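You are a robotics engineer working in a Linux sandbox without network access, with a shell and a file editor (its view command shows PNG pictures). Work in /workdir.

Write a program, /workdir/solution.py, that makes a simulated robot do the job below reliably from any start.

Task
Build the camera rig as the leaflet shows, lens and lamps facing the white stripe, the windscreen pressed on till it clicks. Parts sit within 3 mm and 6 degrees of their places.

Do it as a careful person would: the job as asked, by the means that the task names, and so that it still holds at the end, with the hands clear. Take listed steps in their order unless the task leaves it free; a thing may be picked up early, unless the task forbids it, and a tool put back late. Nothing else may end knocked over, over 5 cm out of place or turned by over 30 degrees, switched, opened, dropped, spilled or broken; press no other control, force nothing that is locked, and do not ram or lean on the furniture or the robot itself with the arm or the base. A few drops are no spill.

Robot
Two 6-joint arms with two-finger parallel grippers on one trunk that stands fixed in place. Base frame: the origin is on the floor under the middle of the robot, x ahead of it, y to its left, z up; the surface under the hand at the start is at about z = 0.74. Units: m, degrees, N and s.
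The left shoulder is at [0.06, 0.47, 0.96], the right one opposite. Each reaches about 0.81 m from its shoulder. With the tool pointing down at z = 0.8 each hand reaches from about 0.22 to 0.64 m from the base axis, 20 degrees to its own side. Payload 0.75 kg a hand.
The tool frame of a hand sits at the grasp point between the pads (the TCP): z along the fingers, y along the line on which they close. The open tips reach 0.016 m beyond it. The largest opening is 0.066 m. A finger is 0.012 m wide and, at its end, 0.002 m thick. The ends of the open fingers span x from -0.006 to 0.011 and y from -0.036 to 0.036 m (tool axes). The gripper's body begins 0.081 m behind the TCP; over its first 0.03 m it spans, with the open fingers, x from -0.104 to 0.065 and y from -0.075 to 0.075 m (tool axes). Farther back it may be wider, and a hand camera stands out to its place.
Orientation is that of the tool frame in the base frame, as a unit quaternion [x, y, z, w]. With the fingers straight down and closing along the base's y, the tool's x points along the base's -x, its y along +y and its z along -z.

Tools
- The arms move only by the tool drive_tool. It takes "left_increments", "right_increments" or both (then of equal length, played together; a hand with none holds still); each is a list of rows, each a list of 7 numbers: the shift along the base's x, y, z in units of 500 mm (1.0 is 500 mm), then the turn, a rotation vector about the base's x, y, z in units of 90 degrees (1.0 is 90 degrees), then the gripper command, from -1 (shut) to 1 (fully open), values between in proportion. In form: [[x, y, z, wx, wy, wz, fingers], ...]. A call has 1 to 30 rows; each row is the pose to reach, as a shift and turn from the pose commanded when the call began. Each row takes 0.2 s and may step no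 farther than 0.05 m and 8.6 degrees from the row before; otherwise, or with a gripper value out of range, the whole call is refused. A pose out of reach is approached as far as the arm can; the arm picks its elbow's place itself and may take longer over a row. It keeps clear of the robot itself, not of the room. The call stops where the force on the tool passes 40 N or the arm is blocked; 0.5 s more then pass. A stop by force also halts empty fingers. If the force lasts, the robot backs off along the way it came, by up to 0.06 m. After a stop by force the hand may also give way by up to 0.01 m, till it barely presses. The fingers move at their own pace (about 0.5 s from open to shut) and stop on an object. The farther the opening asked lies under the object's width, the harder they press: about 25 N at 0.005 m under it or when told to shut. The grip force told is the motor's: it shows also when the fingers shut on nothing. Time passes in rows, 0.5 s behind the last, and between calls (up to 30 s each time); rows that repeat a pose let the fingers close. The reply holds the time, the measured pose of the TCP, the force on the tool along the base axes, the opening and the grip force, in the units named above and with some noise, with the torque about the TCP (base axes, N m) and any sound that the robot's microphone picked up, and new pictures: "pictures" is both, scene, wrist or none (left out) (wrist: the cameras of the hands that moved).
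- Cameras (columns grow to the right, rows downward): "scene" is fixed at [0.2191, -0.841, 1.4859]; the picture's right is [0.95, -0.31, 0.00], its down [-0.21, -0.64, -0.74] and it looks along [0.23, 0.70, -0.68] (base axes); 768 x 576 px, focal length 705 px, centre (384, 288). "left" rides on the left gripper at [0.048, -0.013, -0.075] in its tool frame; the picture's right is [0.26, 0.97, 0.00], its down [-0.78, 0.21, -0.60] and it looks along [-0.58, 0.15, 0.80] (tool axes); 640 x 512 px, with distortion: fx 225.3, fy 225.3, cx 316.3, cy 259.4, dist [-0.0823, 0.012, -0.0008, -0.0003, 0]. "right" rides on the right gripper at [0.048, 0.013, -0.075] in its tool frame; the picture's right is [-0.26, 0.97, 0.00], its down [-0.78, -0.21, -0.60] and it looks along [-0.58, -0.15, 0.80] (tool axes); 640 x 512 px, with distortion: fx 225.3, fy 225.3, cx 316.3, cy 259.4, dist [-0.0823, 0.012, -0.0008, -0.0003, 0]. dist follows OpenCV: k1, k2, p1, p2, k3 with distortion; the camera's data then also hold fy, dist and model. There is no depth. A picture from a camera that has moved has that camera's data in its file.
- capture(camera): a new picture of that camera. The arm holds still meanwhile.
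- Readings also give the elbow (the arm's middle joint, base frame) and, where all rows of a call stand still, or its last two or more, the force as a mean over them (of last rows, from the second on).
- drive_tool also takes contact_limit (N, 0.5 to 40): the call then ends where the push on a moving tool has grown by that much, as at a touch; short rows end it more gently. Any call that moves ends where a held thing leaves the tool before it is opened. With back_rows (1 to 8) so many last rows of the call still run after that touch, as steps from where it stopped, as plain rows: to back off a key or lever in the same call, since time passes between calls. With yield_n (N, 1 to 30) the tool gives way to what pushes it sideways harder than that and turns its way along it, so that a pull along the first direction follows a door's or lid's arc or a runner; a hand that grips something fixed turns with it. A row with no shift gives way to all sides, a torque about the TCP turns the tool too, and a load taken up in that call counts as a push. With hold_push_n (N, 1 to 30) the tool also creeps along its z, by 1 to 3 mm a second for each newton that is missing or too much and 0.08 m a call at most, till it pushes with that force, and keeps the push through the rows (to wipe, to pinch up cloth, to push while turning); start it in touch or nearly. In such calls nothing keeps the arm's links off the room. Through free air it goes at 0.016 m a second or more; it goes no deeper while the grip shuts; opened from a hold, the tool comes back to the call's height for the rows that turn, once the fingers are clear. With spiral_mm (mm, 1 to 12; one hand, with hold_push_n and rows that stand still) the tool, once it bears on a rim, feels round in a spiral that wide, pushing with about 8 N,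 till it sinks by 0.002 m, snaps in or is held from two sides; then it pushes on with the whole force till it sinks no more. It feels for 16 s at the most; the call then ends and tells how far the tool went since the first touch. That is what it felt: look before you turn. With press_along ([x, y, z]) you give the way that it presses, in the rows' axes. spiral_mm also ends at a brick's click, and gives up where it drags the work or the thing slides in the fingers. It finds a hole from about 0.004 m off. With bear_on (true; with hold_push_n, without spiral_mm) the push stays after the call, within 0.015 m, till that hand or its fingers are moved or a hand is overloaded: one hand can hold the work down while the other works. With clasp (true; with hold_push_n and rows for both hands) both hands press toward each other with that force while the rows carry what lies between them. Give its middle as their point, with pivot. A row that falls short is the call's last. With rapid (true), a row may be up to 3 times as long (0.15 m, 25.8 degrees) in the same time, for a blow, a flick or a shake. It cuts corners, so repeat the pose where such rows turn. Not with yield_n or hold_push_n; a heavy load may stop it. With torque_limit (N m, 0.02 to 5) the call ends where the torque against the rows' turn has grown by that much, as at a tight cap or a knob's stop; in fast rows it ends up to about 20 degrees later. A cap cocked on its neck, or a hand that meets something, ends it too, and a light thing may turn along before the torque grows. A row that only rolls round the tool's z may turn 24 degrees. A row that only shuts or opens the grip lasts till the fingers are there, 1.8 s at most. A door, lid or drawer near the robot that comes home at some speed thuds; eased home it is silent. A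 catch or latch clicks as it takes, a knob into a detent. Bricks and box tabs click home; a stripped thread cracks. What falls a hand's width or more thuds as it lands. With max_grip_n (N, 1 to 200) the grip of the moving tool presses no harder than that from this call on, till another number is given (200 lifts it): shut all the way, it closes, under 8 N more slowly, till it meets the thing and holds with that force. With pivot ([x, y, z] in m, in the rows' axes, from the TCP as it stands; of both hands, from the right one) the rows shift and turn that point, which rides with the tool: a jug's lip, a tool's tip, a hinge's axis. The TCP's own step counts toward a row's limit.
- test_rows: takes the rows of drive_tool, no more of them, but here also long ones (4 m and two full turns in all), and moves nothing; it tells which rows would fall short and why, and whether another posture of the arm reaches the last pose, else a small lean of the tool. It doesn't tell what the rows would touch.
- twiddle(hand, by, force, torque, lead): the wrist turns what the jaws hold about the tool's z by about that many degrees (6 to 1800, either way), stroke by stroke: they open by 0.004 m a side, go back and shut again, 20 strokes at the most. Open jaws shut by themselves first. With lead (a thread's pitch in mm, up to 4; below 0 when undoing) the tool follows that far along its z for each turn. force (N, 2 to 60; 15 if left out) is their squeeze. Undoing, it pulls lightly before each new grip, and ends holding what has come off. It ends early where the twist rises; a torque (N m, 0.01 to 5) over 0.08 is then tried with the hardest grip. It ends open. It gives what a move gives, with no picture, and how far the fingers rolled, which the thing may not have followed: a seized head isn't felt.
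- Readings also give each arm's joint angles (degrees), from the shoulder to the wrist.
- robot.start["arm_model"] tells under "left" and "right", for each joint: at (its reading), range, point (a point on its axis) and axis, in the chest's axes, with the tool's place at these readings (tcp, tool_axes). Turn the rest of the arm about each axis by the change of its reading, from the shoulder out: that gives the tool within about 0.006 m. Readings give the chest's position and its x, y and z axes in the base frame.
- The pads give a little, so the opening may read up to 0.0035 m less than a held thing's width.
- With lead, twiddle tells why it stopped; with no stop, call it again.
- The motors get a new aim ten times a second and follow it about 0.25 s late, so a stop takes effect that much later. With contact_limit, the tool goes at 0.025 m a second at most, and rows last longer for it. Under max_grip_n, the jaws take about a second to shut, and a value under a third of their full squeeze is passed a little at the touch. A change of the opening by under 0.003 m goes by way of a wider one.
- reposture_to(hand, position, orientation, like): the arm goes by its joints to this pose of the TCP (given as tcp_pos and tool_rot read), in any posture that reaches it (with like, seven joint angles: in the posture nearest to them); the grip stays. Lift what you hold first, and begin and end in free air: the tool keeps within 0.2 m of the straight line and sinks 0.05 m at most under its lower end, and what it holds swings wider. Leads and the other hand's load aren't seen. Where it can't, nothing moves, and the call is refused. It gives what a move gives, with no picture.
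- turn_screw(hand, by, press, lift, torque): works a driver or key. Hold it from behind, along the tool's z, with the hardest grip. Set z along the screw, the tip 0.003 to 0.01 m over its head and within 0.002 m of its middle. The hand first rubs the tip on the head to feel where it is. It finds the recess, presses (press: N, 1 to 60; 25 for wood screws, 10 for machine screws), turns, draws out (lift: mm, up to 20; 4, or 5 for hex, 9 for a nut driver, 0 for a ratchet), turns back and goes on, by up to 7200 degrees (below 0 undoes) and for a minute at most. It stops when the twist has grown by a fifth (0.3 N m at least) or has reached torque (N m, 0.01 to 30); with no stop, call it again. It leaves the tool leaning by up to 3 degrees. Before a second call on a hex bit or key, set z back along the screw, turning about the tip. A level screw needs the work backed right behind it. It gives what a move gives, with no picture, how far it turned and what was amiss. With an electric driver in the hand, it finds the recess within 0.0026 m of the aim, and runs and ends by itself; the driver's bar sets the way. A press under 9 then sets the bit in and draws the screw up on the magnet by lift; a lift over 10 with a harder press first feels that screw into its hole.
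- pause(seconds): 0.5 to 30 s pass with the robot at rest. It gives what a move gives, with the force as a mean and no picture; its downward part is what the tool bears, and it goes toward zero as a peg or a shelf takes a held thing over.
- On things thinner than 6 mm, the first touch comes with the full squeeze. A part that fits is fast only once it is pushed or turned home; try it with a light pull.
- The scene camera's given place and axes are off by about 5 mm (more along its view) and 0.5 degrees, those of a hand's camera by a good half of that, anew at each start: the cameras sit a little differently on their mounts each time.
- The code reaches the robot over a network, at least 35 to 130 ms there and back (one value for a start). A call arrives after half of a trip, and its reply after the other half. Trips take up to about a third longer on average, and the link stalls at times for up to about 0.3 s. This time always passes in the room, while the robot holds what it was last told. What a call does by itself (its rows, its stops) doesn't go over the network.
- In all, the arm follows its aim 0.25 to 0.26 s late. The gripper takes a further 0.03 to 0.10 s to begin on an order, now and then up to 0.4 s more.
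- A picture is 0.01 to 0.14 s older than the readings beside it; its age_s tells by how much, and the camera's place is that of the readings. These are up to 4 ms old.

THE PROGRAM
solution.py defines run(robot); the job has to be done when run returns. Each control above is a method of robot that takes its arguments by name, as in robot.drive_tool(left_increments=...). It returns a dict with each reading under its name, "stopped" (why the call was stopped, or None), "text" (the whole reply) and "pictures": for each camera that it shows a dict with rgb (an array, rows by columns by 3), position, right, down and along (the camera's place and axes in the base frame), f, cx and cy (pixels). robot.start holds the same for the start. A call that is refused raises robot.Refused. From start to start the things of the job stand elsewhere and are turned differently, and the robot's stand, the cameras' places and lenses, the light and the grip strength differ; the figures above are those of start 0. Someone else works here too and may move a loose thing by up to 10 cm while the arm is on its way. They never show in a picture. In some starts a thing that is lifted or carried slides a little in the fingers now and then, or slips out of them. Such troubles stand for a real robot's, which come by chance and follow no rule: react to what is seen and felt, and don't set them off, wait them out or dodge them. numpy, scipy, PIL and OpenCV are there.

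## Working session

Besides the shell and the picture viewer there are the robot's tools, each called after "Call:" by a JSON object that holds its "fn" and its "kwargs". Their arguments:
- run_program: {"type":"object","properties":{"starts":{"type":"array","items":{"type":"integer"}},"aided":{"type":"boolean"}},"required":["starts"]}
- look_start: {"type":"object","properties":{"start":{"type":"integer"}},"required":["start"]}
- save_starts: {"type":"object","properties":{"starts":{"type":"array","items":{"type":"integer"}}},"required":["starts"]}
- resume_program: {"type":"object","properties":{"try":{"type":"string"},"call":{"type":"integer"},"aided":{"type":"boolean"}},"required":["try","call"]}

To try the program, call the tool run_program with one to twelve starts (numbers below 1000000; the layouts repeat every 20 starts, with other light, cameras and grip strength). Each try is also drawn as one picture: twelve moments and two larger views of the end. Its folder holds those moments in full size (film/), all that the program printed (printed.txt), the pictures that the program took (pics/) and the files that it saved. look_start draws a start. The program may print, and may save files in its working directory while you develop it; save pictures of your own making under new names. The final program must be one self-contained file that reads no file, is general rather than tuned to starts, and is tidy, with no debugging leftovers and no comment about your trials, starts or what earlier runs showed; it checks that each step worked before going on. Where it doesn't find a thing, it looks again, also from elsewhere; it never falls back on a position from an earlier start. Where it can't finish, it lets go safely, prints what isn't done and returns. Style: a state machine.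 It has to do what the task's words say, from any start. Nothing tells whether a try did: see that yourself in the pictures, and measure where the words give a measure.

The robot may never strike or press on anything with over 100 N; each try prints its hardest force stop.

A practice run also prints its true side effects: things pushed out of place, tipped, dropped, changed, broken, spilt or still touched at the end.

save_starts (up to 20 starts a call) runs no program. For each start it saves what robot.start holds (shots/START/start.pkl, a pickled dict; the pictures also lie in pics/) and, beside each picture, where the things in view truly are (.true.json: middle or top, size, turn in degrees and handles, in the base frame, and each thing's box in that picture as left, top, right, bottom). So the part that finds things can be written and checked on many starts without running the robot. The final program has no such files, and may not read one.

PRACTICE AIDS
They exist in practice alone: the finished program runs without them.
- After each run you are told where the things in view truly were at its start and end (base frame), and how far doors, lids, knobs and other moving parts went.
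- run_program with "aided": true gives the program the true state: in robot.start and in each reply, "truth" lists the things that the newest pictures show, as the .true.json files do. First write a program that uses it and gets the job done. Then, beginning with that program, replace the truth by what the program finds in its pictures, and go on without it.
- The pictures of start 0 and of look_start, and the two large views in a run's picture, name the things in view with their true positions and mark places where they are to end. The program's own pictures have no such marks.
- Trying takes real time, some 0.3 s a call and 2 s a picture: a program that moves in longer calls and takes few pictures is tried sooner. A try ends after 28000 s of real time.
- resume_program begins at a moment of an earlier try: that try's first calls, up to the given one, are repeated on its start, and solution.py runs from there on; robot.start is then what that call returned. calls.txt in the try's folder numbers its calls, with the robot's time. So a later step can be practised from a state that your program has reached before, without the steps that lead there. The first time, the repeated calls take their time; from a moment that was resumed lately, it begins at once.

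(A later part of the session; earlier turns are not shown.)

```bash
cd /workdir && cat src/e_world.py src/h_arms.py
```

```text
# ---------------------------------------------------------------- the room, kept up to date from pictures

def tool_reading(reply, hand):
    return pose(Rotation.from_quat(reply[hand + "_tool_rot"]).as_matrix(), reply[hand + "_tcp_pos"])


def joint_reading(reply, hand, chain):
    """The joint angles, sharpened by the finer reading of the tool's place."""
    q = np.delete(reply[hand + "_joint angles"], 2) * DEG
    weights = 1 / spread(0.1, 0.1)
    J, miss = chain.jacobian(q) * weights[:, None], gap(tool_reading(reply, hand), chain.forward(q)) * weights
    return q + np.linalg.solve(J.T @ J + np.eye(6) / (0.06 * DEG) ** 2, J.T @ miss)


def camera_pose(picture):
    axes = np.array([picture["right"], picture["down"], picture["along"]]).T
    return pose(Rotation.from_matrix(axes).as_matrix(), picture["position"])


class World:
    """The hands, the cameras and the things, as far as they are known."""

    def __init__(self, start):
        self.belief, self.bodies, self.rng = Belief(), [], np.random.default_rng(0)
        self.hands, self.openings, self.missed = {}, {}, set()
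        self.cameras = {"scene": self.belief.add(Frame(camera_pose(start["pictures"]["scene"])), spread(7, 0.6))}
        for name, sign in zip(HANDS, (-1, 1)):
            chain = Chain(np.add(start["chest position"], start["arm_model"][name]["point"][1]), sign)
            hand = self.hands[name] = self.belief.add(Hand(chain, joint_reading(start, name, chain)), Hand.SIGMA)
            mount = inv(chain.forward(hand.q)) @ camera_pose(start["pictures"][name])
            self.cameras[name] = self.belief.add(Frame(mount, hand), spread(2.5, 0.35))
        self.read(start)

    def read(self, reply):
        for name, hand in self.hands.items():
            self.belief.move_hand(hand, joint_reading(reply, name, hand.chain))
            self.openings[name] = reply[name + "_width"]

    def add(self, kind, T, sigma, parent=None):
        self.bodies.append(self.belief.add(Body(kind, T, parent), sigma))
        return self.bodies[-1]

    def remove(self, body):
        """Forgets a thing and all that stands on it."""
        for other in [other for other in self.bodies if other is body or other.rides_on(body)]:
            self.bodies.remove(other)
            self.belief.remove(other)
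            self.missed.discard(other)

    def lacking(self, *kinds):
        """How many things of these kinds, or of all, have no known place."""
        counts = {kind: STOCK[kind] - len(self.of_kind(kind)) for kind in kinds or STOCK}
        return {kind: count for kind, count in counts.items() if count > 0}

    def of_kind(self, kind):
        return [body for body in self.bodies if body.kind == kind]

    def view(self, name, picture, calibrate=False):
        """The picture of a camera, with the robot's own parts marked."""
        view = View(picture, self.cameras[name])
        if calibrate and name in HANDS:
            self.sight_fingers(view, name)
        to_camera = inv(view.camera.place())
        cube = box_corners(np.array([[-0.8] * 3, [0.8] * 3]))
        for other, hand in self.hands.items():
            tool = to_camera @ hand.place()
            for hull in FINGER_HULLS:
                for finger in on_fingers(hull, self.openings[other]):
                    view.cover(apply(tool, finger), 4, 0 if other == name else None)
            elbow, wrist = hand.chain.frames(hand.q)[:2]
            links = [(hand.chain.shoulder - 0.15 * UP, hand.chain.shoulder, 0.1), (hand.chain.shoulder, elbow, 0.06)]
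            if other == name:
                view.sight[int(0.92 * view.size[1]):] = 0
            else:
                links.append((elbow, wrist, 0.05))
                for sphere in HAND_SPHERES:
                    view.cover(apply(tool, sphere[:3] + cube * (sphere[3] + 8 * MM)), 2)
            for a, b, radius in links:
                view.cover(apply(to_camera, np.r_[a + cube * radius, b + cube * radius]), 2)
        return view

    def sight_fingers(self, view, name):
        """Learns from the fingers' edges how the camera sits on its hand."""
        edges = on_fingers(FINGER_EDGES * MM, self.openings[name]).reshape(-1, 2, 3)
        along = edges[:, 1] - edges[:, 0]
        points = (edges[:, None, 0] + along[:, None] * np.linspace(0.15, 0.85, 12)[:, None]).reshape(-1, 3)
        T = inv(view.camera.T)
        points, along = apply(T, points), np.repeat(unit(along), 12, 0) @ T[:3, :3].T
        self.align(view, self.hands[name], Outline(points, along, np.full(len(points), 0.2), points.mean(0)),
                   spread(0.6, 0.8), 0.6)
        view.maps.clear()

    def hidden(self, eye, points, but=()):
        """Whether other things stand between the eye and the points."""
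        hidden, middle = np.zeros(len(points), bool), points.mean(0)
        sight, size = middle - eye, norm(points - middle).max()
        for body in self.bodies:
            offset = body.middle() - eye
            nearest = np.clip(offset @ sight / (sight @ sight), 0, 1)
            if body not in but and norm(offset - sight * nearest) < body.shape.radius + size * nearest:
                T = inv(body.place())
                hidden |= body.shape.hides(apply(T, eye), apply(T, points))
        return hidden

    def outline(self, view, shape, place, but=()):
        """The edges of a shape at a place that the view should show, or None if they are too few."""
        camera = view.camera.place()
        T = inv(camera) @ place
        corners = apply(T, np.r_[shape.edges[:, 0], shape.ridges[:, 0], shape.spots])
        if not view.sees(corners).any() and norm(T[:3, 3]) > 2 * shape.radius:
            return None
        points, along, weights = shape.edge_samples(inv(T)[:3, 3], 3.5 / view.f)
        keep = view.sees(apply(T, points))
        if keep.any():
            keep[keep] = ~self.hidden(camera[:3, 3], apply(place, points[keep]), but)
        if keep.sum() < 12:
            return None
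        points = apply(T, points[keep])
        return Outline(points, along[keep] @ T[:3, :3].T, weights[keep], points.mean(0))

    def trial(self, view, shape, place, sigma, but=()):
        """The share of a shape's edges met at its best place near a given one, and that place. Nothing is taken in."""
        outline, doubt = self.outline(view, shape, place, but), np.diag(sigma ** 2)
        if outline is None:
            return 0.0, place
        twist, _, _, share = outline.fit(view, doubt, outline.search(view, doubt, self.rng), 3)
        centre = view.camera.place() @ pose(p=outline.pivot)
        return share, centre @ nudge(np.eye(4), twist) @ inv(centre) @ place

    def align(self, view, frame, outline, floor=np.zeros(6), needed=GOOD_FIT, expected=None):
        """Fits an outline that rides on the frame and, if enough of it is met, takes that in. Gives the share met."""
        centre = pose(p=outline.pivot)
        anchor = inv(frame.place()) @ view.camera.place() @ centre
        error = outline.model_error(view) + np.diag(floor ** 2)
        covariance = self.belief.covariance(frame, view.camera, (frame.place() @ anchor)[:3, 3]) + error
        near = covariance if expected is None else np.diag(expected ** 2)
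        doubt = outline.doubt(view, near)
        twist = outline.search(view, near, self.rng) if doubt > 1.3 else np.zeros(6)
        twist, information, pull, share = outline.fit(view, covariance, twist, np.clip(2 * doubt, 2, 3))
        if share >= needed:
            def linearise():
                place = frame.place() @ anchor
                return (gap(nudge(centre, twist), inv(view.camera.place()) @ place),
                        self.belief.relative(frame, view.camera, place[:3, 3]))

            cap = np.linalg.inv(np.eye(6) + information @ error)
            self.belief.update(linearise, cap @ information, cap @ pull)
        return share

    def track(self, view, body, expected=None):
        """The share of the body's edges that the view confirms, or None if it isn't in sight."""
        outline = self.outline(view, body.shape, body.place(), [body])
        if outline is not None:
            view.shares[body] = self.align(view, body, outline, expected=expected)
            if view.confirms(body):
                self.missed.discard(body)
            elif view.shares[body] < NO_FIT and len(outline.points) >= 40 and body.kind != "leaflet":
                self.missed.add(body)
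        return view.shares.get(body)

    def observe(self, view, doubtful=()):
        """Takes in a picture: all things as one if the camera's place is unsure, then each by itself."""
        bodies = [body for body in self.bodies if not view.confirms(body)]
        outlines = {body: self.outline(view, body.shape, body.place(), [body]) for body in bodies}
        seen = sorted((body for body in bodies if outlines[body]), key=lambda body: -len(outlines[body].points))
        still = [body for body in seen if body not in doubtful and not body.rides_on(view.camera.parent)]
        if len(still) > 1 and len(bodies) == len(self.bodies):
            points, along, weights = (np.concatenate([getattr(outlines[body], field) for body in still])
                                      for field in ("points", "along", "weights"))
            everything = Outline(points, along, weights, points.mean(0))
            middle = apply(view.camera.place(), everything.pivot)
            if everything.doubt(view, self.belief.covariance(still[0], view.camera, middle)) > 1.3:
                self.align(view, still[0], everything, spread(1.0, 0.4), 0.38)
        for body in still + [body for body in seen if body not in still]:
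            self.track(view, body)


# ---------------------------------------------------------------- moving the arms

FRICTION = np.array([0.17, 0.78, 0.36, 0.15, 0.2, 0.12]) * DEG       # by how much each joint trails its command
STIFFNESS = np.array([43.0, 280.0, 227.0, 12.0, 38.0, 10.0])          # N m per radian
SAG, SAG_AT_REST = np.array([[0, 0.19, 0, 0, 0, 0], [0, 0.4, -0.25, 0, 0, 0]]) * DEG     # per N m, and without load
TURNING_ERROR, RUNNING_ERROR = 0.12 * DEG, 0.025 * DEG              # of a joint that turns round, or goes on
OVERRUN = np.array([10, 2.5, 10, 10, 4, 3]) * DEG                   # how far a move may leave the planned ranges
ROWS_PER_CALL = 20


class Setback(Exception):
    """A step didn't go as planned."""


def eased(chain, path):
    """The path with its last row drawn out, so that the joints don't swing past their aim."""
    twist = gap(*chain.forward(path[-2:]))
    length = norm(twist[:3]) + 0.2 * norm(twist[3:])
    shares = [0.6, 0.88] if length > 20 * MM else [0.75] if length > 7 * MM else []
    return np.r_[path[:-1], path[-2] + np.outer(shares + [1], path[-1] - path[-2])]


class Arm:
    """Turns paths of joint readings into commands that make up for the joints' friction and load."""

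    def __init__(self, name, hand):
        self.name, self.hand, self.opening = name, hand, FULL_OPENING
        self.lead = np.zeros(6)     # commanded less read joint angles
        self.play = np.zeros(6)     # the part of the lead that friction takes up

    @property
    def command(self):
        return self.hand.q + self.lead

    def along(self, path, exact=True):
        """Commands for a path; on an exact path a joint that turns round first takes up its play."""
        q, load, commands = self.hand.q, self.lead - self.play, [self.command]
        for target in path:
            play = np.where(np.abs(target - q) > 0.01 * DEG, np.sign(target - q) * FRICTION, self.play)
            if exact and np.abs(play - self.play).max() > 0.6 * DEG:
                commands.append(q + load + play)
            commands.append(target + load + play)
            q, self.play = target, play
        return eased(self.hand.chain, resample(self.hand.chain, commands, 0.9))[1:]

    def readings(self, tools):
        path = self.hand.reading_for(np.asarray(tools))
        if not ((path > JOINT_LOW - OVERRUN) & (path < JOINT_HIGH + OVERRUN)).all():
            raise Setback("out of reach")
        return path

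    def line(self, goals, pace):
        """Joint readings along straight lines through poses of the tool, `pace` apart."""
        start, tools = self.hand.place(), []
        for goal in goals:
            twist = gap(goal, start)
            count = int(np.ceil(max(norm(twist[:3]) / pace, norm(twist[3:]) / (6 * DEG), 1)))
            tools += [nudge(start, twist * k / count) for k in range(1, count + 1)]
            start = goal
        return self.readings(tools)

    def fine_step(self, goal, point, ahead, sigma):
        """Readings that bring the tool near the goal most surely, judged at a point that rides with the tool.

        Joints that would have to turn round, now or for the way ahead, stay put where the others can do without.
        """
        chain, q = self.hand.chain, self.hand.q
        wanted, further = self.readings([goal, shifted(goal, 6 * MM * ahead)]) - q
        further -= wanted
        A = chain.jacobian(q, apply(chain.forward(q), point))
        A[:3] -= np.outer(ahead, ahead) @ A[:3] * (1 - sigma[0] / sigma[2])
        A /= np.r_[[sigma[0]] * 3, sigma[3:]][:, None]
        options = []
        for free in map(np.array, itertools.product((False, True), repeat=6)):
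            step = np.zeros(6)
            step[free] = np.linalg.lstsq(A[:, free], A @ wanted, rcond=None)[0]
            now = free * np.where(step * self.play > 0, RUNNING_ERROR, TURNING_ERROR)
            later = (np.where(free, step, self.play) * further < 0) * np.minimum(np.abs(further), TURNING_ERROR)
            options.append((norm(A @ (step - wanted)) ** 2 + (A ** 2).sum(0) @ (now ** 2 + later ** 2), step))
        return q + min(options, key=lambda option: option[0])[1]

    def pushing(self, force, point):
        """The lead with which the tool pushes with a force at a point that rides with it."""
        chain, q = self.hand.chain, self.hand.q
        torque = chain.jacobian(q, apply(chain.forward(q), point))[:3].T @ force
        return torque / STIFFNESS + np.tanh(torque / (STIFFNESS * FRICTION)) * FRICTION

    def rows(self, commands):
        """The rows of a drive, raised by what the shoulder sags under the arm's weight."""
        chain, q = self.hand.chain, np.r_[[self.command], commands]
        start, *tools = chain.forward(q - SAG * chain.weight_torque(q) + SAG_AT_REST)
        units, grip = np.repeat([0.5, np.pi / 2], 3), 2 * self.opening / FULL_OPENING - 1
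        return [[*(gap(T, start) / units).tolist(), float(grip)] for T in tools]


class Driver:
    """Plays commands on the robot and keeps the world's readings up to date."""

    def __init__(self, robot, world):
        self.robot, self.world = robot, world
        self.arms = {name: Arm(name, hand) for name, hand in world.hands.items()}
        self.heard_click = False

    def play(self, commands, look=False, **options):
        """Plays the commands of one arm or both; for a picture they rest a moment longer."""
        count = max(map(len, commands.values())) + look
        for first in range(0, count, ROWS_PER_CALL):
            numbers = np.arange(first, min(first + ROWS_PER_CALL, count))
            chunk = {self.arms[name]: path[numbers.clip(0, len(path) - 1)] for name, path in commands.items()}
            reply = self.robot.drive_tool(pictures="wrist" if look and numbers[-1] == count - 1 else "none", **options,
                                          **{arm.name + "_increments": arm.rows(path) for arm, path in chunk.items()})
            self.world.read(reply)
            self.heard_click |= any(word in str(reply.get("heard")) for word in ("snap", "click"))
            for arm, path in chunk.items():
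                arm.lead = path[-1] - arm.hand.q
                if reply["stopped"]:
                    arm.lead, arm.play = np.zeros((2, 6))
            if reply["stopped"]:
                raise Setback(reply["stopped"])
        return reply

    def travel(self, paths, look=False, exact=False):
        """Moves through free air, after which the lead is all friction."""
        reply = self.play({name: self.arms[name].along(path, exact) for name, path in paths.items()}, look)
        for name in paths:
            self.arms[name].lead = self.arms[name].play.copy()
        return reply

    def glide(self, name, goals, look=False, pace=15 * MM):
        """Moves along straight lines that end in free air."""
        return self.travel({name: self.arms[name].line(goals, pace)}, look, exact=True)

    def slide(self, name, goals):
        """Moves slowly along straight lines that end in touch."""
        arm = self.arms[name]
        return self.play({name: arm.along(arm.line(goals, 8 * MM))})

    def creep(self, name, goal, point, ahead, sigma, look=False):
        arm = self.arms[name]
        before, target = arm.hand.q, arm.fine_step(goal, point, ahead, sigma)
        reply = self.play({name: arm.along([target])}, look)
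        stuck = (arm.hand.q - before) * (target - before) < 0.3 * (target - before) ** 2
        arm.play -= stuck * np.sign(arm.play) * 0.08 * DEG
        return reply

    def push(self, name, force, point, look=False):
        """Pushes with a force, or relaxes the arm if that is zero."""
        arm = self.arms[name]
        lead = arm.pushing(force, point)
        arm.play = lead.clip(-FRICTION, FRICTION)
        return self.play({name: resample(arm.hand.chain, [arm.command, arm.hand.q + lead], 0.25)[1:]}, look)

    def grip(self, name, opening, look=False):
        arm = self.arms[name]
        arm.opening = min(opening, FULL_OPENING)
        return self.play({name: np.array([arm.command] * 2)}, look)
```

```bash
cd /workdir && cat src/f_finder.py
```

```text
# ---------------------------------------------------------------- finding things

TABLE_AREA = (0.19, 0.9, -0.64, 0.64)
GRID_STEP = 5 * MM


def likeness(views, shape, places, slack):
    """How well the views show the shape at each of the places: edges times colours, from 0 to 1."""
    edges, colours, edges_seen, colours_seen = np.zeros((4, len(places)))
    middles = places[:, :3, :3] @ shape.centre + places[:, :3, 3]
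    for view in views:
        to_camera = inv(view.camera.place())
        middle = apply(to_camera, middles)
        which = np.flatnonzero(view.sees(middle) | (shape.radius > 0.2 * norm(middle)))
        if not len(which):
            continue
        T = (to_camera @ places[which]).astype(np.float32)
        eye = unit(-(middle[which, None] @ T[:, :3, :3])[:, 0])
        angles = np.c_[np.arctan2(eye[:, 1], eye[:, 0]), np.arcsin(eye[:, 2].clip(-1, 1))]
        keys, index = np.unique((angles / (15 * DEG)).round().astype(int) @ [100, 1], return_inverse=True)
        templates = [shape.template((key + 50) // 100, (key + 50) % 100 - 50) for key in keys]
        points, along, tones = (np.array(field)[index] for field in zip(*templates))
        R = np.swapaxes(T[:, :3, :3], 1, 2)
        points, along = points.astype(np.float32) @ R + T[:, None, :3, 3], along.astype(np.float32) @ R
        uv = view.project(points)
        rows, columns = view.cells(uv)
        seen = view.sees(points, uv) * np.minimum(view.f / norm(middle[which]) / 700, 1.5)[:, None]
        n = along.shape[1]
        tangent = along[..., :2] * points[:, :n, 2:] - points[:, :n, :2] * along[..., 2:]
        bins = (bin_of(tangent) + BINS // 2) % BINS
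        edges[which] += (view.edge_map(slack)[bins, rows[:, :n], columns[:, :n]] * seen[:, :n]).mean(1)
        colours[which] += (view.tone_map()[tones, rows[:, n:], columns[:, n:]] * seen[:, n:]).mean(1)
        edges_seen[which] += seen[:, :n].mean(1)
        colours_seen[which] += seen[:, n:].mean(1)
    return edges / (edges_seen + 0.15) / 255 * (colours / (colours_seen + 0.05) / 255)


def tone_grid(views, tone, grid):
    """How well the views agree that the points of a grid have a tone, where no known thing explains it."""
    total, seen = np.zeros((2,) + grid.shape[:2], np.float32)
    for view in views:
        points = apply(inv(view.camera.place()), grid).astype(np.float32)
        uv = view.project(points)
        cells = view.cells(uv)
        sees = view.sees(points, uv) & (view.explained[cells] == 0)
        total += view.tone_map()[tone][cells] * sees / 255
        seen += sees
    return total / (seen + 0.3)


def colour_hints(views, shape, rest, grid):
    """For each point of a level grid, how well the colours there and around suit the shape, and at which yaw."""
    yaws = np.linspace(0, np.pi, int(np.pi * shape.radius / (12 * MM)), endpoint=False)
    hints, half = np.ones((len(yaws),) + grid.shape[:2], np.float32), int(shape.radius / GRID_STEP) + 5
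    for tone in np.unique(shape.tones):
        spots = apply(rest, shape.spots[shape.tones == tone])
        if TONES[tone] in ("white", "pale") or norm(spots.mean(0)[:2]) > 15 * MM:
            continue
        agreement = tone_grid(views, tone, grid + UP * spots[:, 2].mean())
        for layer, yaw in zip(hints, yaws):
            inside = np.zeros((2 * half + 1,) * 2, np.float32)
            corners = (spots @ rot_z(yaw).T)[:, 1::-1] / GRID_STEP + half
            cv2.fillConvexPoly(inside, cv2.convexHull(corners.round().astype(np.int32)), 1)
            around = cv2.dilate(inside, np.ones((9, 9))) - cv2.dilate(inside, np.ones((5, 5)))
            layer *= cv2.filter2D(agreement, -1, inside / inside.sum() - 0.8 * around / around.sum()).clip(0.01)
    return hints.max(0), yaws[hints.argmax(0)]


def strongest_apart(xy, merit, distance, count):
    """Indices of the best entries that lie a distance apart."""
    chosen, merit = [], merit.copy()
    while len(chosen) < count and merit.max() > 0:
        chosen.append(merit.argmax())
        merit[norm(xy - xy[chosen[-1]]) < distance] = 0
    return chosen


def overlaps(shape, place, bodies):
    """Whether the core of the shape would lie within one of the bodies, or the other way round."""
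    def within(a, place_a, b, place_b):
        core = a.centre + np.r_[np.eye(3), -np.eye(3), np.zeros((1, 3))] * (a.bounds[1] - a.centre) * 0.6
        core = apply(inv(place_b) @ place_a, core)
        return any(((core > low) & (core < high)).all(1).any() for low, high in b.boxes)

    return any(within(shape, place, body.shape, body.place()) or within(body.shape, body.place(), shape, place)
               for body in bodies if norm(body.middle() - place[:3, 3]) < body.shape.radius + 2 * shape.radius)


def narrowed(world, views, shape, clouds, reach, freedom, settle=lambda places: places):
    """The likeliest places, with their likeness, that clouds of poses of a shape's middle narrow down to."""
    middle = pose(p=shape.centre)

    def best_of(clouds, slack):
        clouds = settle(clouds)
        merit = likeness(views, shape, clouds.reshape(-1, 4, 4) @ inv(middle), slack).reshape(clouds.shape[:2])
        return np.take_along_axis(clouds, np.argsort(-merit, 1)[:, :8, None, None], 1), merit.max(1)

    clouds, merit = best_of(clouds, 7 if shape.radius > 0.05 else 3)
    stages = ((3, 0.35 * reach, 8), (3, 0.2 * reach, 6), (1, 1.5 * MM, 5), (1, 0.7 * MM, 4))
    for slack, step, count in (stage for stage in stages for _ in range(sum(freedom) // 3)):
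        clouds = clouds[strongest_apart(clouds[:, 0, :2, 3], merit + 1e-6, reach, count)]
        uprights = np.eye(3)[np.abs(clouds[:, :2, 2, :3]).argmax(-1)]
        seeds = np.concatenate([clouds, clouds[:, :2] @ pose(turn(np.pi * uprights))], 1)
        scatter = np.repeat([step, 1.5 * step / shape.radius], 3) * freedom
        drawn = nudge(np.repeat(seeds, 10, 1), world.rng.normal(size=(len(clouds), 100, 6)) * scatter)
        clouds, merit = best_of(np.concatenate([seeds, drawn], 1), slack)
    return list(zip(merit, clouds[:, 0] @ inv(middle)))


def on_table(world, views, shape, rest):
    """The likeliest places of a shape that rests on the table in a given way, with their likeness."""
    grid = table_grid(*TABLE_AREA, GRID_STEP)
    hints, yaws = colour_hints(views, shape, rest, grid)
    hints[relief(world, grid) > TABLE_Z] = 0
    hints *= (hints > 0.15 * hints.max()) * np.where(hints >= cv2.dilate(hints, np.ones((5, 5))), 1, 0.6)
    grid, yaws, reach = grid.reshape(-1, 3), yaws.ravel(), min(0.35 * shape.radius, 25 * MM)
    peaks = strongest_apart(grid, hints.ravel(), 1.5 * reach, 12)
    if not peaks:
        return []
    scatter = world.rng.uniform(-1, 1, (len(peaks), 400 if shape.radius > 0.05 else 150, 3))
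    yaws = yaws[peaks, None] + scatter[..., 2] * (0.2 if shape.radius > 0.1 else np.pi / 2)
    yaws[:, ::2] += np.pi
    clouds = pose(rot_z(yaws), grid[peaks, None] + scatter * [reach, reach, 0]) @ rest @ pose(p=shape.centre)
    return narrowed(world, views, shape, clouds, reach, (1, 1, 0, 0, 0, 1))


def relief(world, grid):
    """The height of the known things over the points of a grid on the table; nothing lies on the leaflet."""
    heights = np.full(grid.shape[:2], TABLE_Z, np.float32)
    boxes = [(apply(body.place(), box_corners(box)), body.kind) for body in world.bodies for box in body.shape.boxes]
    for corners, kind in sorted(boxes + [(box_corners(PLATFORM), "leaflet")], key=lambda box: box[0][:, 2].max()):
        cells = ((corners - grid[0, 0]) / (grid[1, 1, 0] - grid[0, 0, 0]))[:, 1::-1].round().astype(np.int32)
        cv2.fillConvexPoly(heights, cv2.convexHull(cells), float(corners[:, 2].max() + (kind == "leaflet")))
    return heights


def new_edges(world, view):
    """How sharp the edges are that belong to no known thing, nor to the leaflet's print."""
    known, to_camera = np.zeros_like(view.sight), inv(view.camera.place())
    for outline in filter(None, (world.outline(view, body.shape, body.place(), [body]) for body in world.bodies)):
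        known[view.cells(view.project(outline.points))] = 1
    for leaflet in world.of_kind("leaflet"):
        known |= view.hull(apply(to_camera @ leaflet.place(), leaflet.shape.edges[:, 0]), 4)
    detail = norm(view.image - cv2.GaussianBlur(view.image, (0, 0), 1.3))
    return ((detail - 1.5) / 3).clip(0, 1) * (cv2.dilate(known, np.ones((7, 7))) == 0) * (view.sight > 0)


def anyhow(world, views, shape, around):
    """The likeliest places of a shape that lies around a point in any way, also on other things or against them."""
    grid = table_grid(*(around[[0, 0, 1, 1]] + [-0.25, 0.25, -0.25, 0.25]), GRID_STEP / 2)
    heights, skin = relief(world, grid), np.concatenate([shape.edges[:, 0], shape.ridges[:, 0], shape.spots[::3]])
    skin = skin - shape.centre

    def settle(middles):
        points = apply(middles, skin)
        cells = ((points - grid[0, 0])[..., :2] / (GRID_STEP / 2)).round().astype(int).clip(0, len(heights) - 1)
        room = (points[..., 2] - heights[cells[..., 0], cells[..., 1]]).min(-1)
        return shifted(middles, (room.clip(-2 * MM, 2 * MM) - room)[..., None] * UP)

    floor = np.dstack([grid[..., :2], heights])[::2, ::2][heights[::2, ::2] < TABLE_Z + 0.2]
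    spots = np.concatenate([floor + UP * half for half in np.unique(np.diff(shape.bounds, axis=0) / 2)])
    hints, seen = np.zeros((2, len(spots)))
    for view in views:
        points = apply(inv(view.camera.place()), spots)
        uv, size = view.project(points), 0.4 * shape.radius * view.f / norm(around - view.camera.place()[:3, 3])
        tone = cv2.dilate(view.tone_map()[np.unique(shape.tones)].max(0), np.ones((5, 5))) / np.float32(255)
        hint = cv2.GaussianBlur(new_edges(world, view) * tone, (0, 0), size)[view.cells(uv)]
        hints += np.log(hint + 0.01) * view.sees(points, uv)
        seen += view.sees(points, uv)
    reach = min(0.5 * shape.radius, 20 * MM)
    peaks = strongest_apart(spots, np.exp(hints / seen.clip(1)) * (seen > 1), reach, 20)
    if not peaks:
        return []
    count, rests = 1200, np.array(shape.rests())[:, :3, :3]
    turns = rot_z(world.rng.uniform(0, 2 * np.pi, count)) @ rests[np.arange(count) % len(rests)]
    turns[count // 2:] = Rotation.from_quat(world.rng.normal(size=(count // 2, 4))).as_matrix()
    clouds = pose(turns, spots[peaks, None] + world.rng.normal(size=(len(peaks), count, 3)) * 0.4 * reach)
    return narrowed(world, views, shape, clouds, reach, (1,) * 6, settle)


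def askew(world, views, shape, seat, depth):
    """The likeliest places of a shape that has stuck on its way into a seat."""
    rise = np.sqrt(world.rng.uniform(size=(2000, 1)))
    twists = world.rng.normal(size=(len(rise), 6)) * spread(4.0, 4.0, 2.0, 14.0, 14.0, 10.0) * rise
    cloud = seat @ nudge(pose(p=shape.centre + rise * depth * UP), twists)
    return narrowed(world, views, shape, cloud[None], 0.3 * shape.radius, (1,) * 6)


def mark_explained(views, bodies):
    """Marks the pixels of the known things and of the plate that the arms stand on."""
    plate = [PLATFORM * [1, 0, 1] + [[0, y, 0], [0, y + 0.122, 0]] for y in np.arange(-5, 5) * 0.122]
    boxes = [box_corners(box) for box in plate] + [apply(body.place(), box_corners(box)) for body in bodies
                                                   if body.kind != "leaflet" for box in body.shape.boxes]
    for view in views:
        to_camera = inv(view.camera.place())
        view.explained = np.any([view.hull(apply(to_camera, corners), 1) for corners in boxes], 0)


RESTING = spread(2.0, 2.0, 0.15, 0.1, 0.1, 3.0)     # doubt about a thing just found on a flat surface
LYING = spread(2.0, 2.0, 1.0, 2.0, 2.0, 3.0)
SURE_LIKENESS = 0.3


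def best_views(world, views, shape, place):
    """The views that show a shape at a place, with its outline in each; the fullest first."""
    pairs = [(view, world.outline(view, shape, place)) for view in views]
    return sorted((pair for pair in pairs if pair[1]), key=lambda pair: -len(pair[1].points))


def mean_share(world, views, shape, place):
    """The share of a shape's edges that the best views meet close to a place."""
    return np.mean([outline.fit(view, np.diag(spread(1.5, 1.5) ** 2), np.zeros(6), 3)[3]
                    for view, outline in best_views(world, views, shape, place)[:3]] or 0.0)


def adopt(world, views, kind, T, sigma=RESTING, parent=None, needed=GOOD_FIT):
    """Adds a thing to the world if the views confirm its edges. Gives the body or None."""
    place = T if parent is None else parent.place() @ T
    if mean_share(world, views, SHAPES[kind], place) < needed:
        return None
    views, body = best_views(world, views, SHAPES[kind], place)[:4], world.add(kind, T, sigma, parent)
    for view, _ in views:
        world.track(view, body)
    return body


def turned_over(world, view, body):
    """The body's place turned by half a turn, if the view shows clearly more of its edges there; else None."""
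    def evidence(place):
        share, place = world.trial(view, shape, place, spread(2.5, 2.5), [body])
        outline = world.outline(view, shape, place, [body])
        return (share - 0.35) * np.sqrt(outline.weights).sum() if outline and share >= GOOD_FIT else 0.0, place

    shape = body.shape
    centre = pose(p=[0, 0, shape.centre[2]])
    turns = [rot_z(np.pi)] * (shape.symmetry == 1) + [rot_x(np.pi), rot_y(np.pi)] * int(body.place()[2, 2] < 0.7)
    present, offers = turns and evidence(body.place()), []
    for half_turn in (centre @ pose(R) @ inv(centre) for R in turns):
        merit, place = evidence(present[1] @ half_turn)
        if merit > 1.15 * present[0] and merit > 1.15 * evidence(place @ half_turn)[0]:
            offers.append((merit, place))
    return max(offers, key=lambda offer: offer[0], default=(0, None))[1]


def find(world, views, wanted, rests=slice(0, 1)):
    """Looks on the table for up to the wanted number of each kind, and adds what it finds to the world."""
    mark_explained(views, world.bodies)
    shapes = {kind: SHAPES["plan" if kind == "leaflet" else kind] for kind in wanted}
    offers = [(merit, kind, place) for kind, shape in shapes.items() for rest in shape.rests()[rests]
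              for merit, place in on_table(world, views, shape, rest)]
    found = []
    for merit, kind, place in sorted(offers, key=lambda offer: -offer[0]):
        if merit > SURE_LIKENESS and world.lacking(kind) and not overlaps(shapes[kind], place, world.bodies):
            found.append(adopt(world, views, kind, place, RESTING if place[2, 2] > 0.9 else LYING))
    return any(found)


def find_fallen(world, views, kind, around, mouths=()):
    """Looks around a point, and in mouths (seat, depth), for a thing that has fallen, and adds it to the world."""
    shape = SHAPES[kind]
    places = sum((askew(world, views, shape, *mouth) for mouth in mouths), anyhow(world, views, shape, around))
    offers = [(mean_share(world, views, shape, place), merit, place) for merit, place in places if merit > SURE_LIKENESS]
    for share, _, place in sorted(offers, key=lambda offer: -offer[0] ** 2 * offer[1]):
        if share > SURE_FIT and world.lacking(kind) and not overlaps(shape, place, world.of_kind(kind)):
            adopt(world, views, kind, place, spread(2.0, 3.0))


def find_base(world, view):
    """Finds the base in one picture whose camera's place is only roughly known."""
    shape, camera, offers = SHAPES["base"], view.camera.place(), []
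    for _, rough in sorted(on_table(world, [view], shape, shape.rests()[0]), key=lambda offer: -offer[0])[:3]:
        for place in (rough, rough @ pose(rot_z(np.pi))):
            for _ in range(2):
                place = world.trial(view, shape, place, spread(8.0, 3.0))[1]
            if view.sees(apply(inv(camera) @ place, shape.spots)).mean() > 0.55:
                offers.append((likeness([view], shape, place[None], 1)[0], place))
    merit, place = max(offers, key=lambda offer: offer[0], default=(0, None))
    if merit > 0.45:
        base = world.add("base", place, spread(30.0, 10.0))
        world.track(view, base, spread(1.0, 0.3))
        world.belief.pin(base, resting(base, TABLE_Z), np.where(RESTING < 0.2 * np.repeat([MM, DEG], 3), RESTING, 1))


def resting(body, level):
    """The body's place, set flat on a level in the nearest of its ways to lie."""
    place = body.place()
    up = place[2, :3] * [0, 0, 1] if body.shape.symmetry == 0 and abs(place[2, 2]) > 0.7 else place[2, :3]
    if body.shape.symmetry or abs(up[2]) > 0.7:
        up = np.where(np.abs(up) == np.abs(up).max(), np.sign(up), 0)
        depth = (box_corners(np.array(body.shape.bounds)) @ up).min()
    else:
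        up, depth = unit(up * [1, 1, 0]), body.shape.bounds[0][0]
    R = turn(np.cross(place[:3, :3] @ up, UP)) @ place[:3, :3]
    R = turn(np.cross(R @ up, UP)) @ R
    return pose(R, np.r_[(body.middle() - R @ body.shape.centre)[:2], level - depth])


def registered(views):
    """The views whose camera's place has been checked against a known thing."""
    return [view for view in views if any(map(view.confirms, view.shares))]


def find_in_racks(world, views):
    for rack in world.of_kind("left rack") + world.of_kind("right rack"):
        for kind, foot in RACK_STOCK[rack.kind]:
            seat = pose(p=np.array(foot) * MM)
            if world.lacking(kind) and not overlaps(SHAPES[kind], rack.place() @ seat, world.of_kind(kind)):
                adopt(world, views, kind, seat, spread(0.7, 1.5), rack)


def take_stock(world, views):
    """Adds what is missing of the set, the large things first."""
    def observe():
        for view in views:
            world.observe(view)

    for view in views:
        if world.lacking("base"):
            find_base(world, view)
    observe()
    for group in (("left rack", "right rack"), ("leaflet",), ("camera", "lamp"), ("riser", "windscreen", "battery"),
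                  ("holder", "microphone", "remote"), ("pole", "filter", "drive")):
        find_in_racks(world, registered(views))
        if world.lacking(*group) and find(world, registered(views), world.lacking(*group)):
            observe()
        if world.lacking(*group) and group[0] not in ("leaflet", "left rack"):
            find(world, registered(views), world.lacking(*group), slice(1, None))
```

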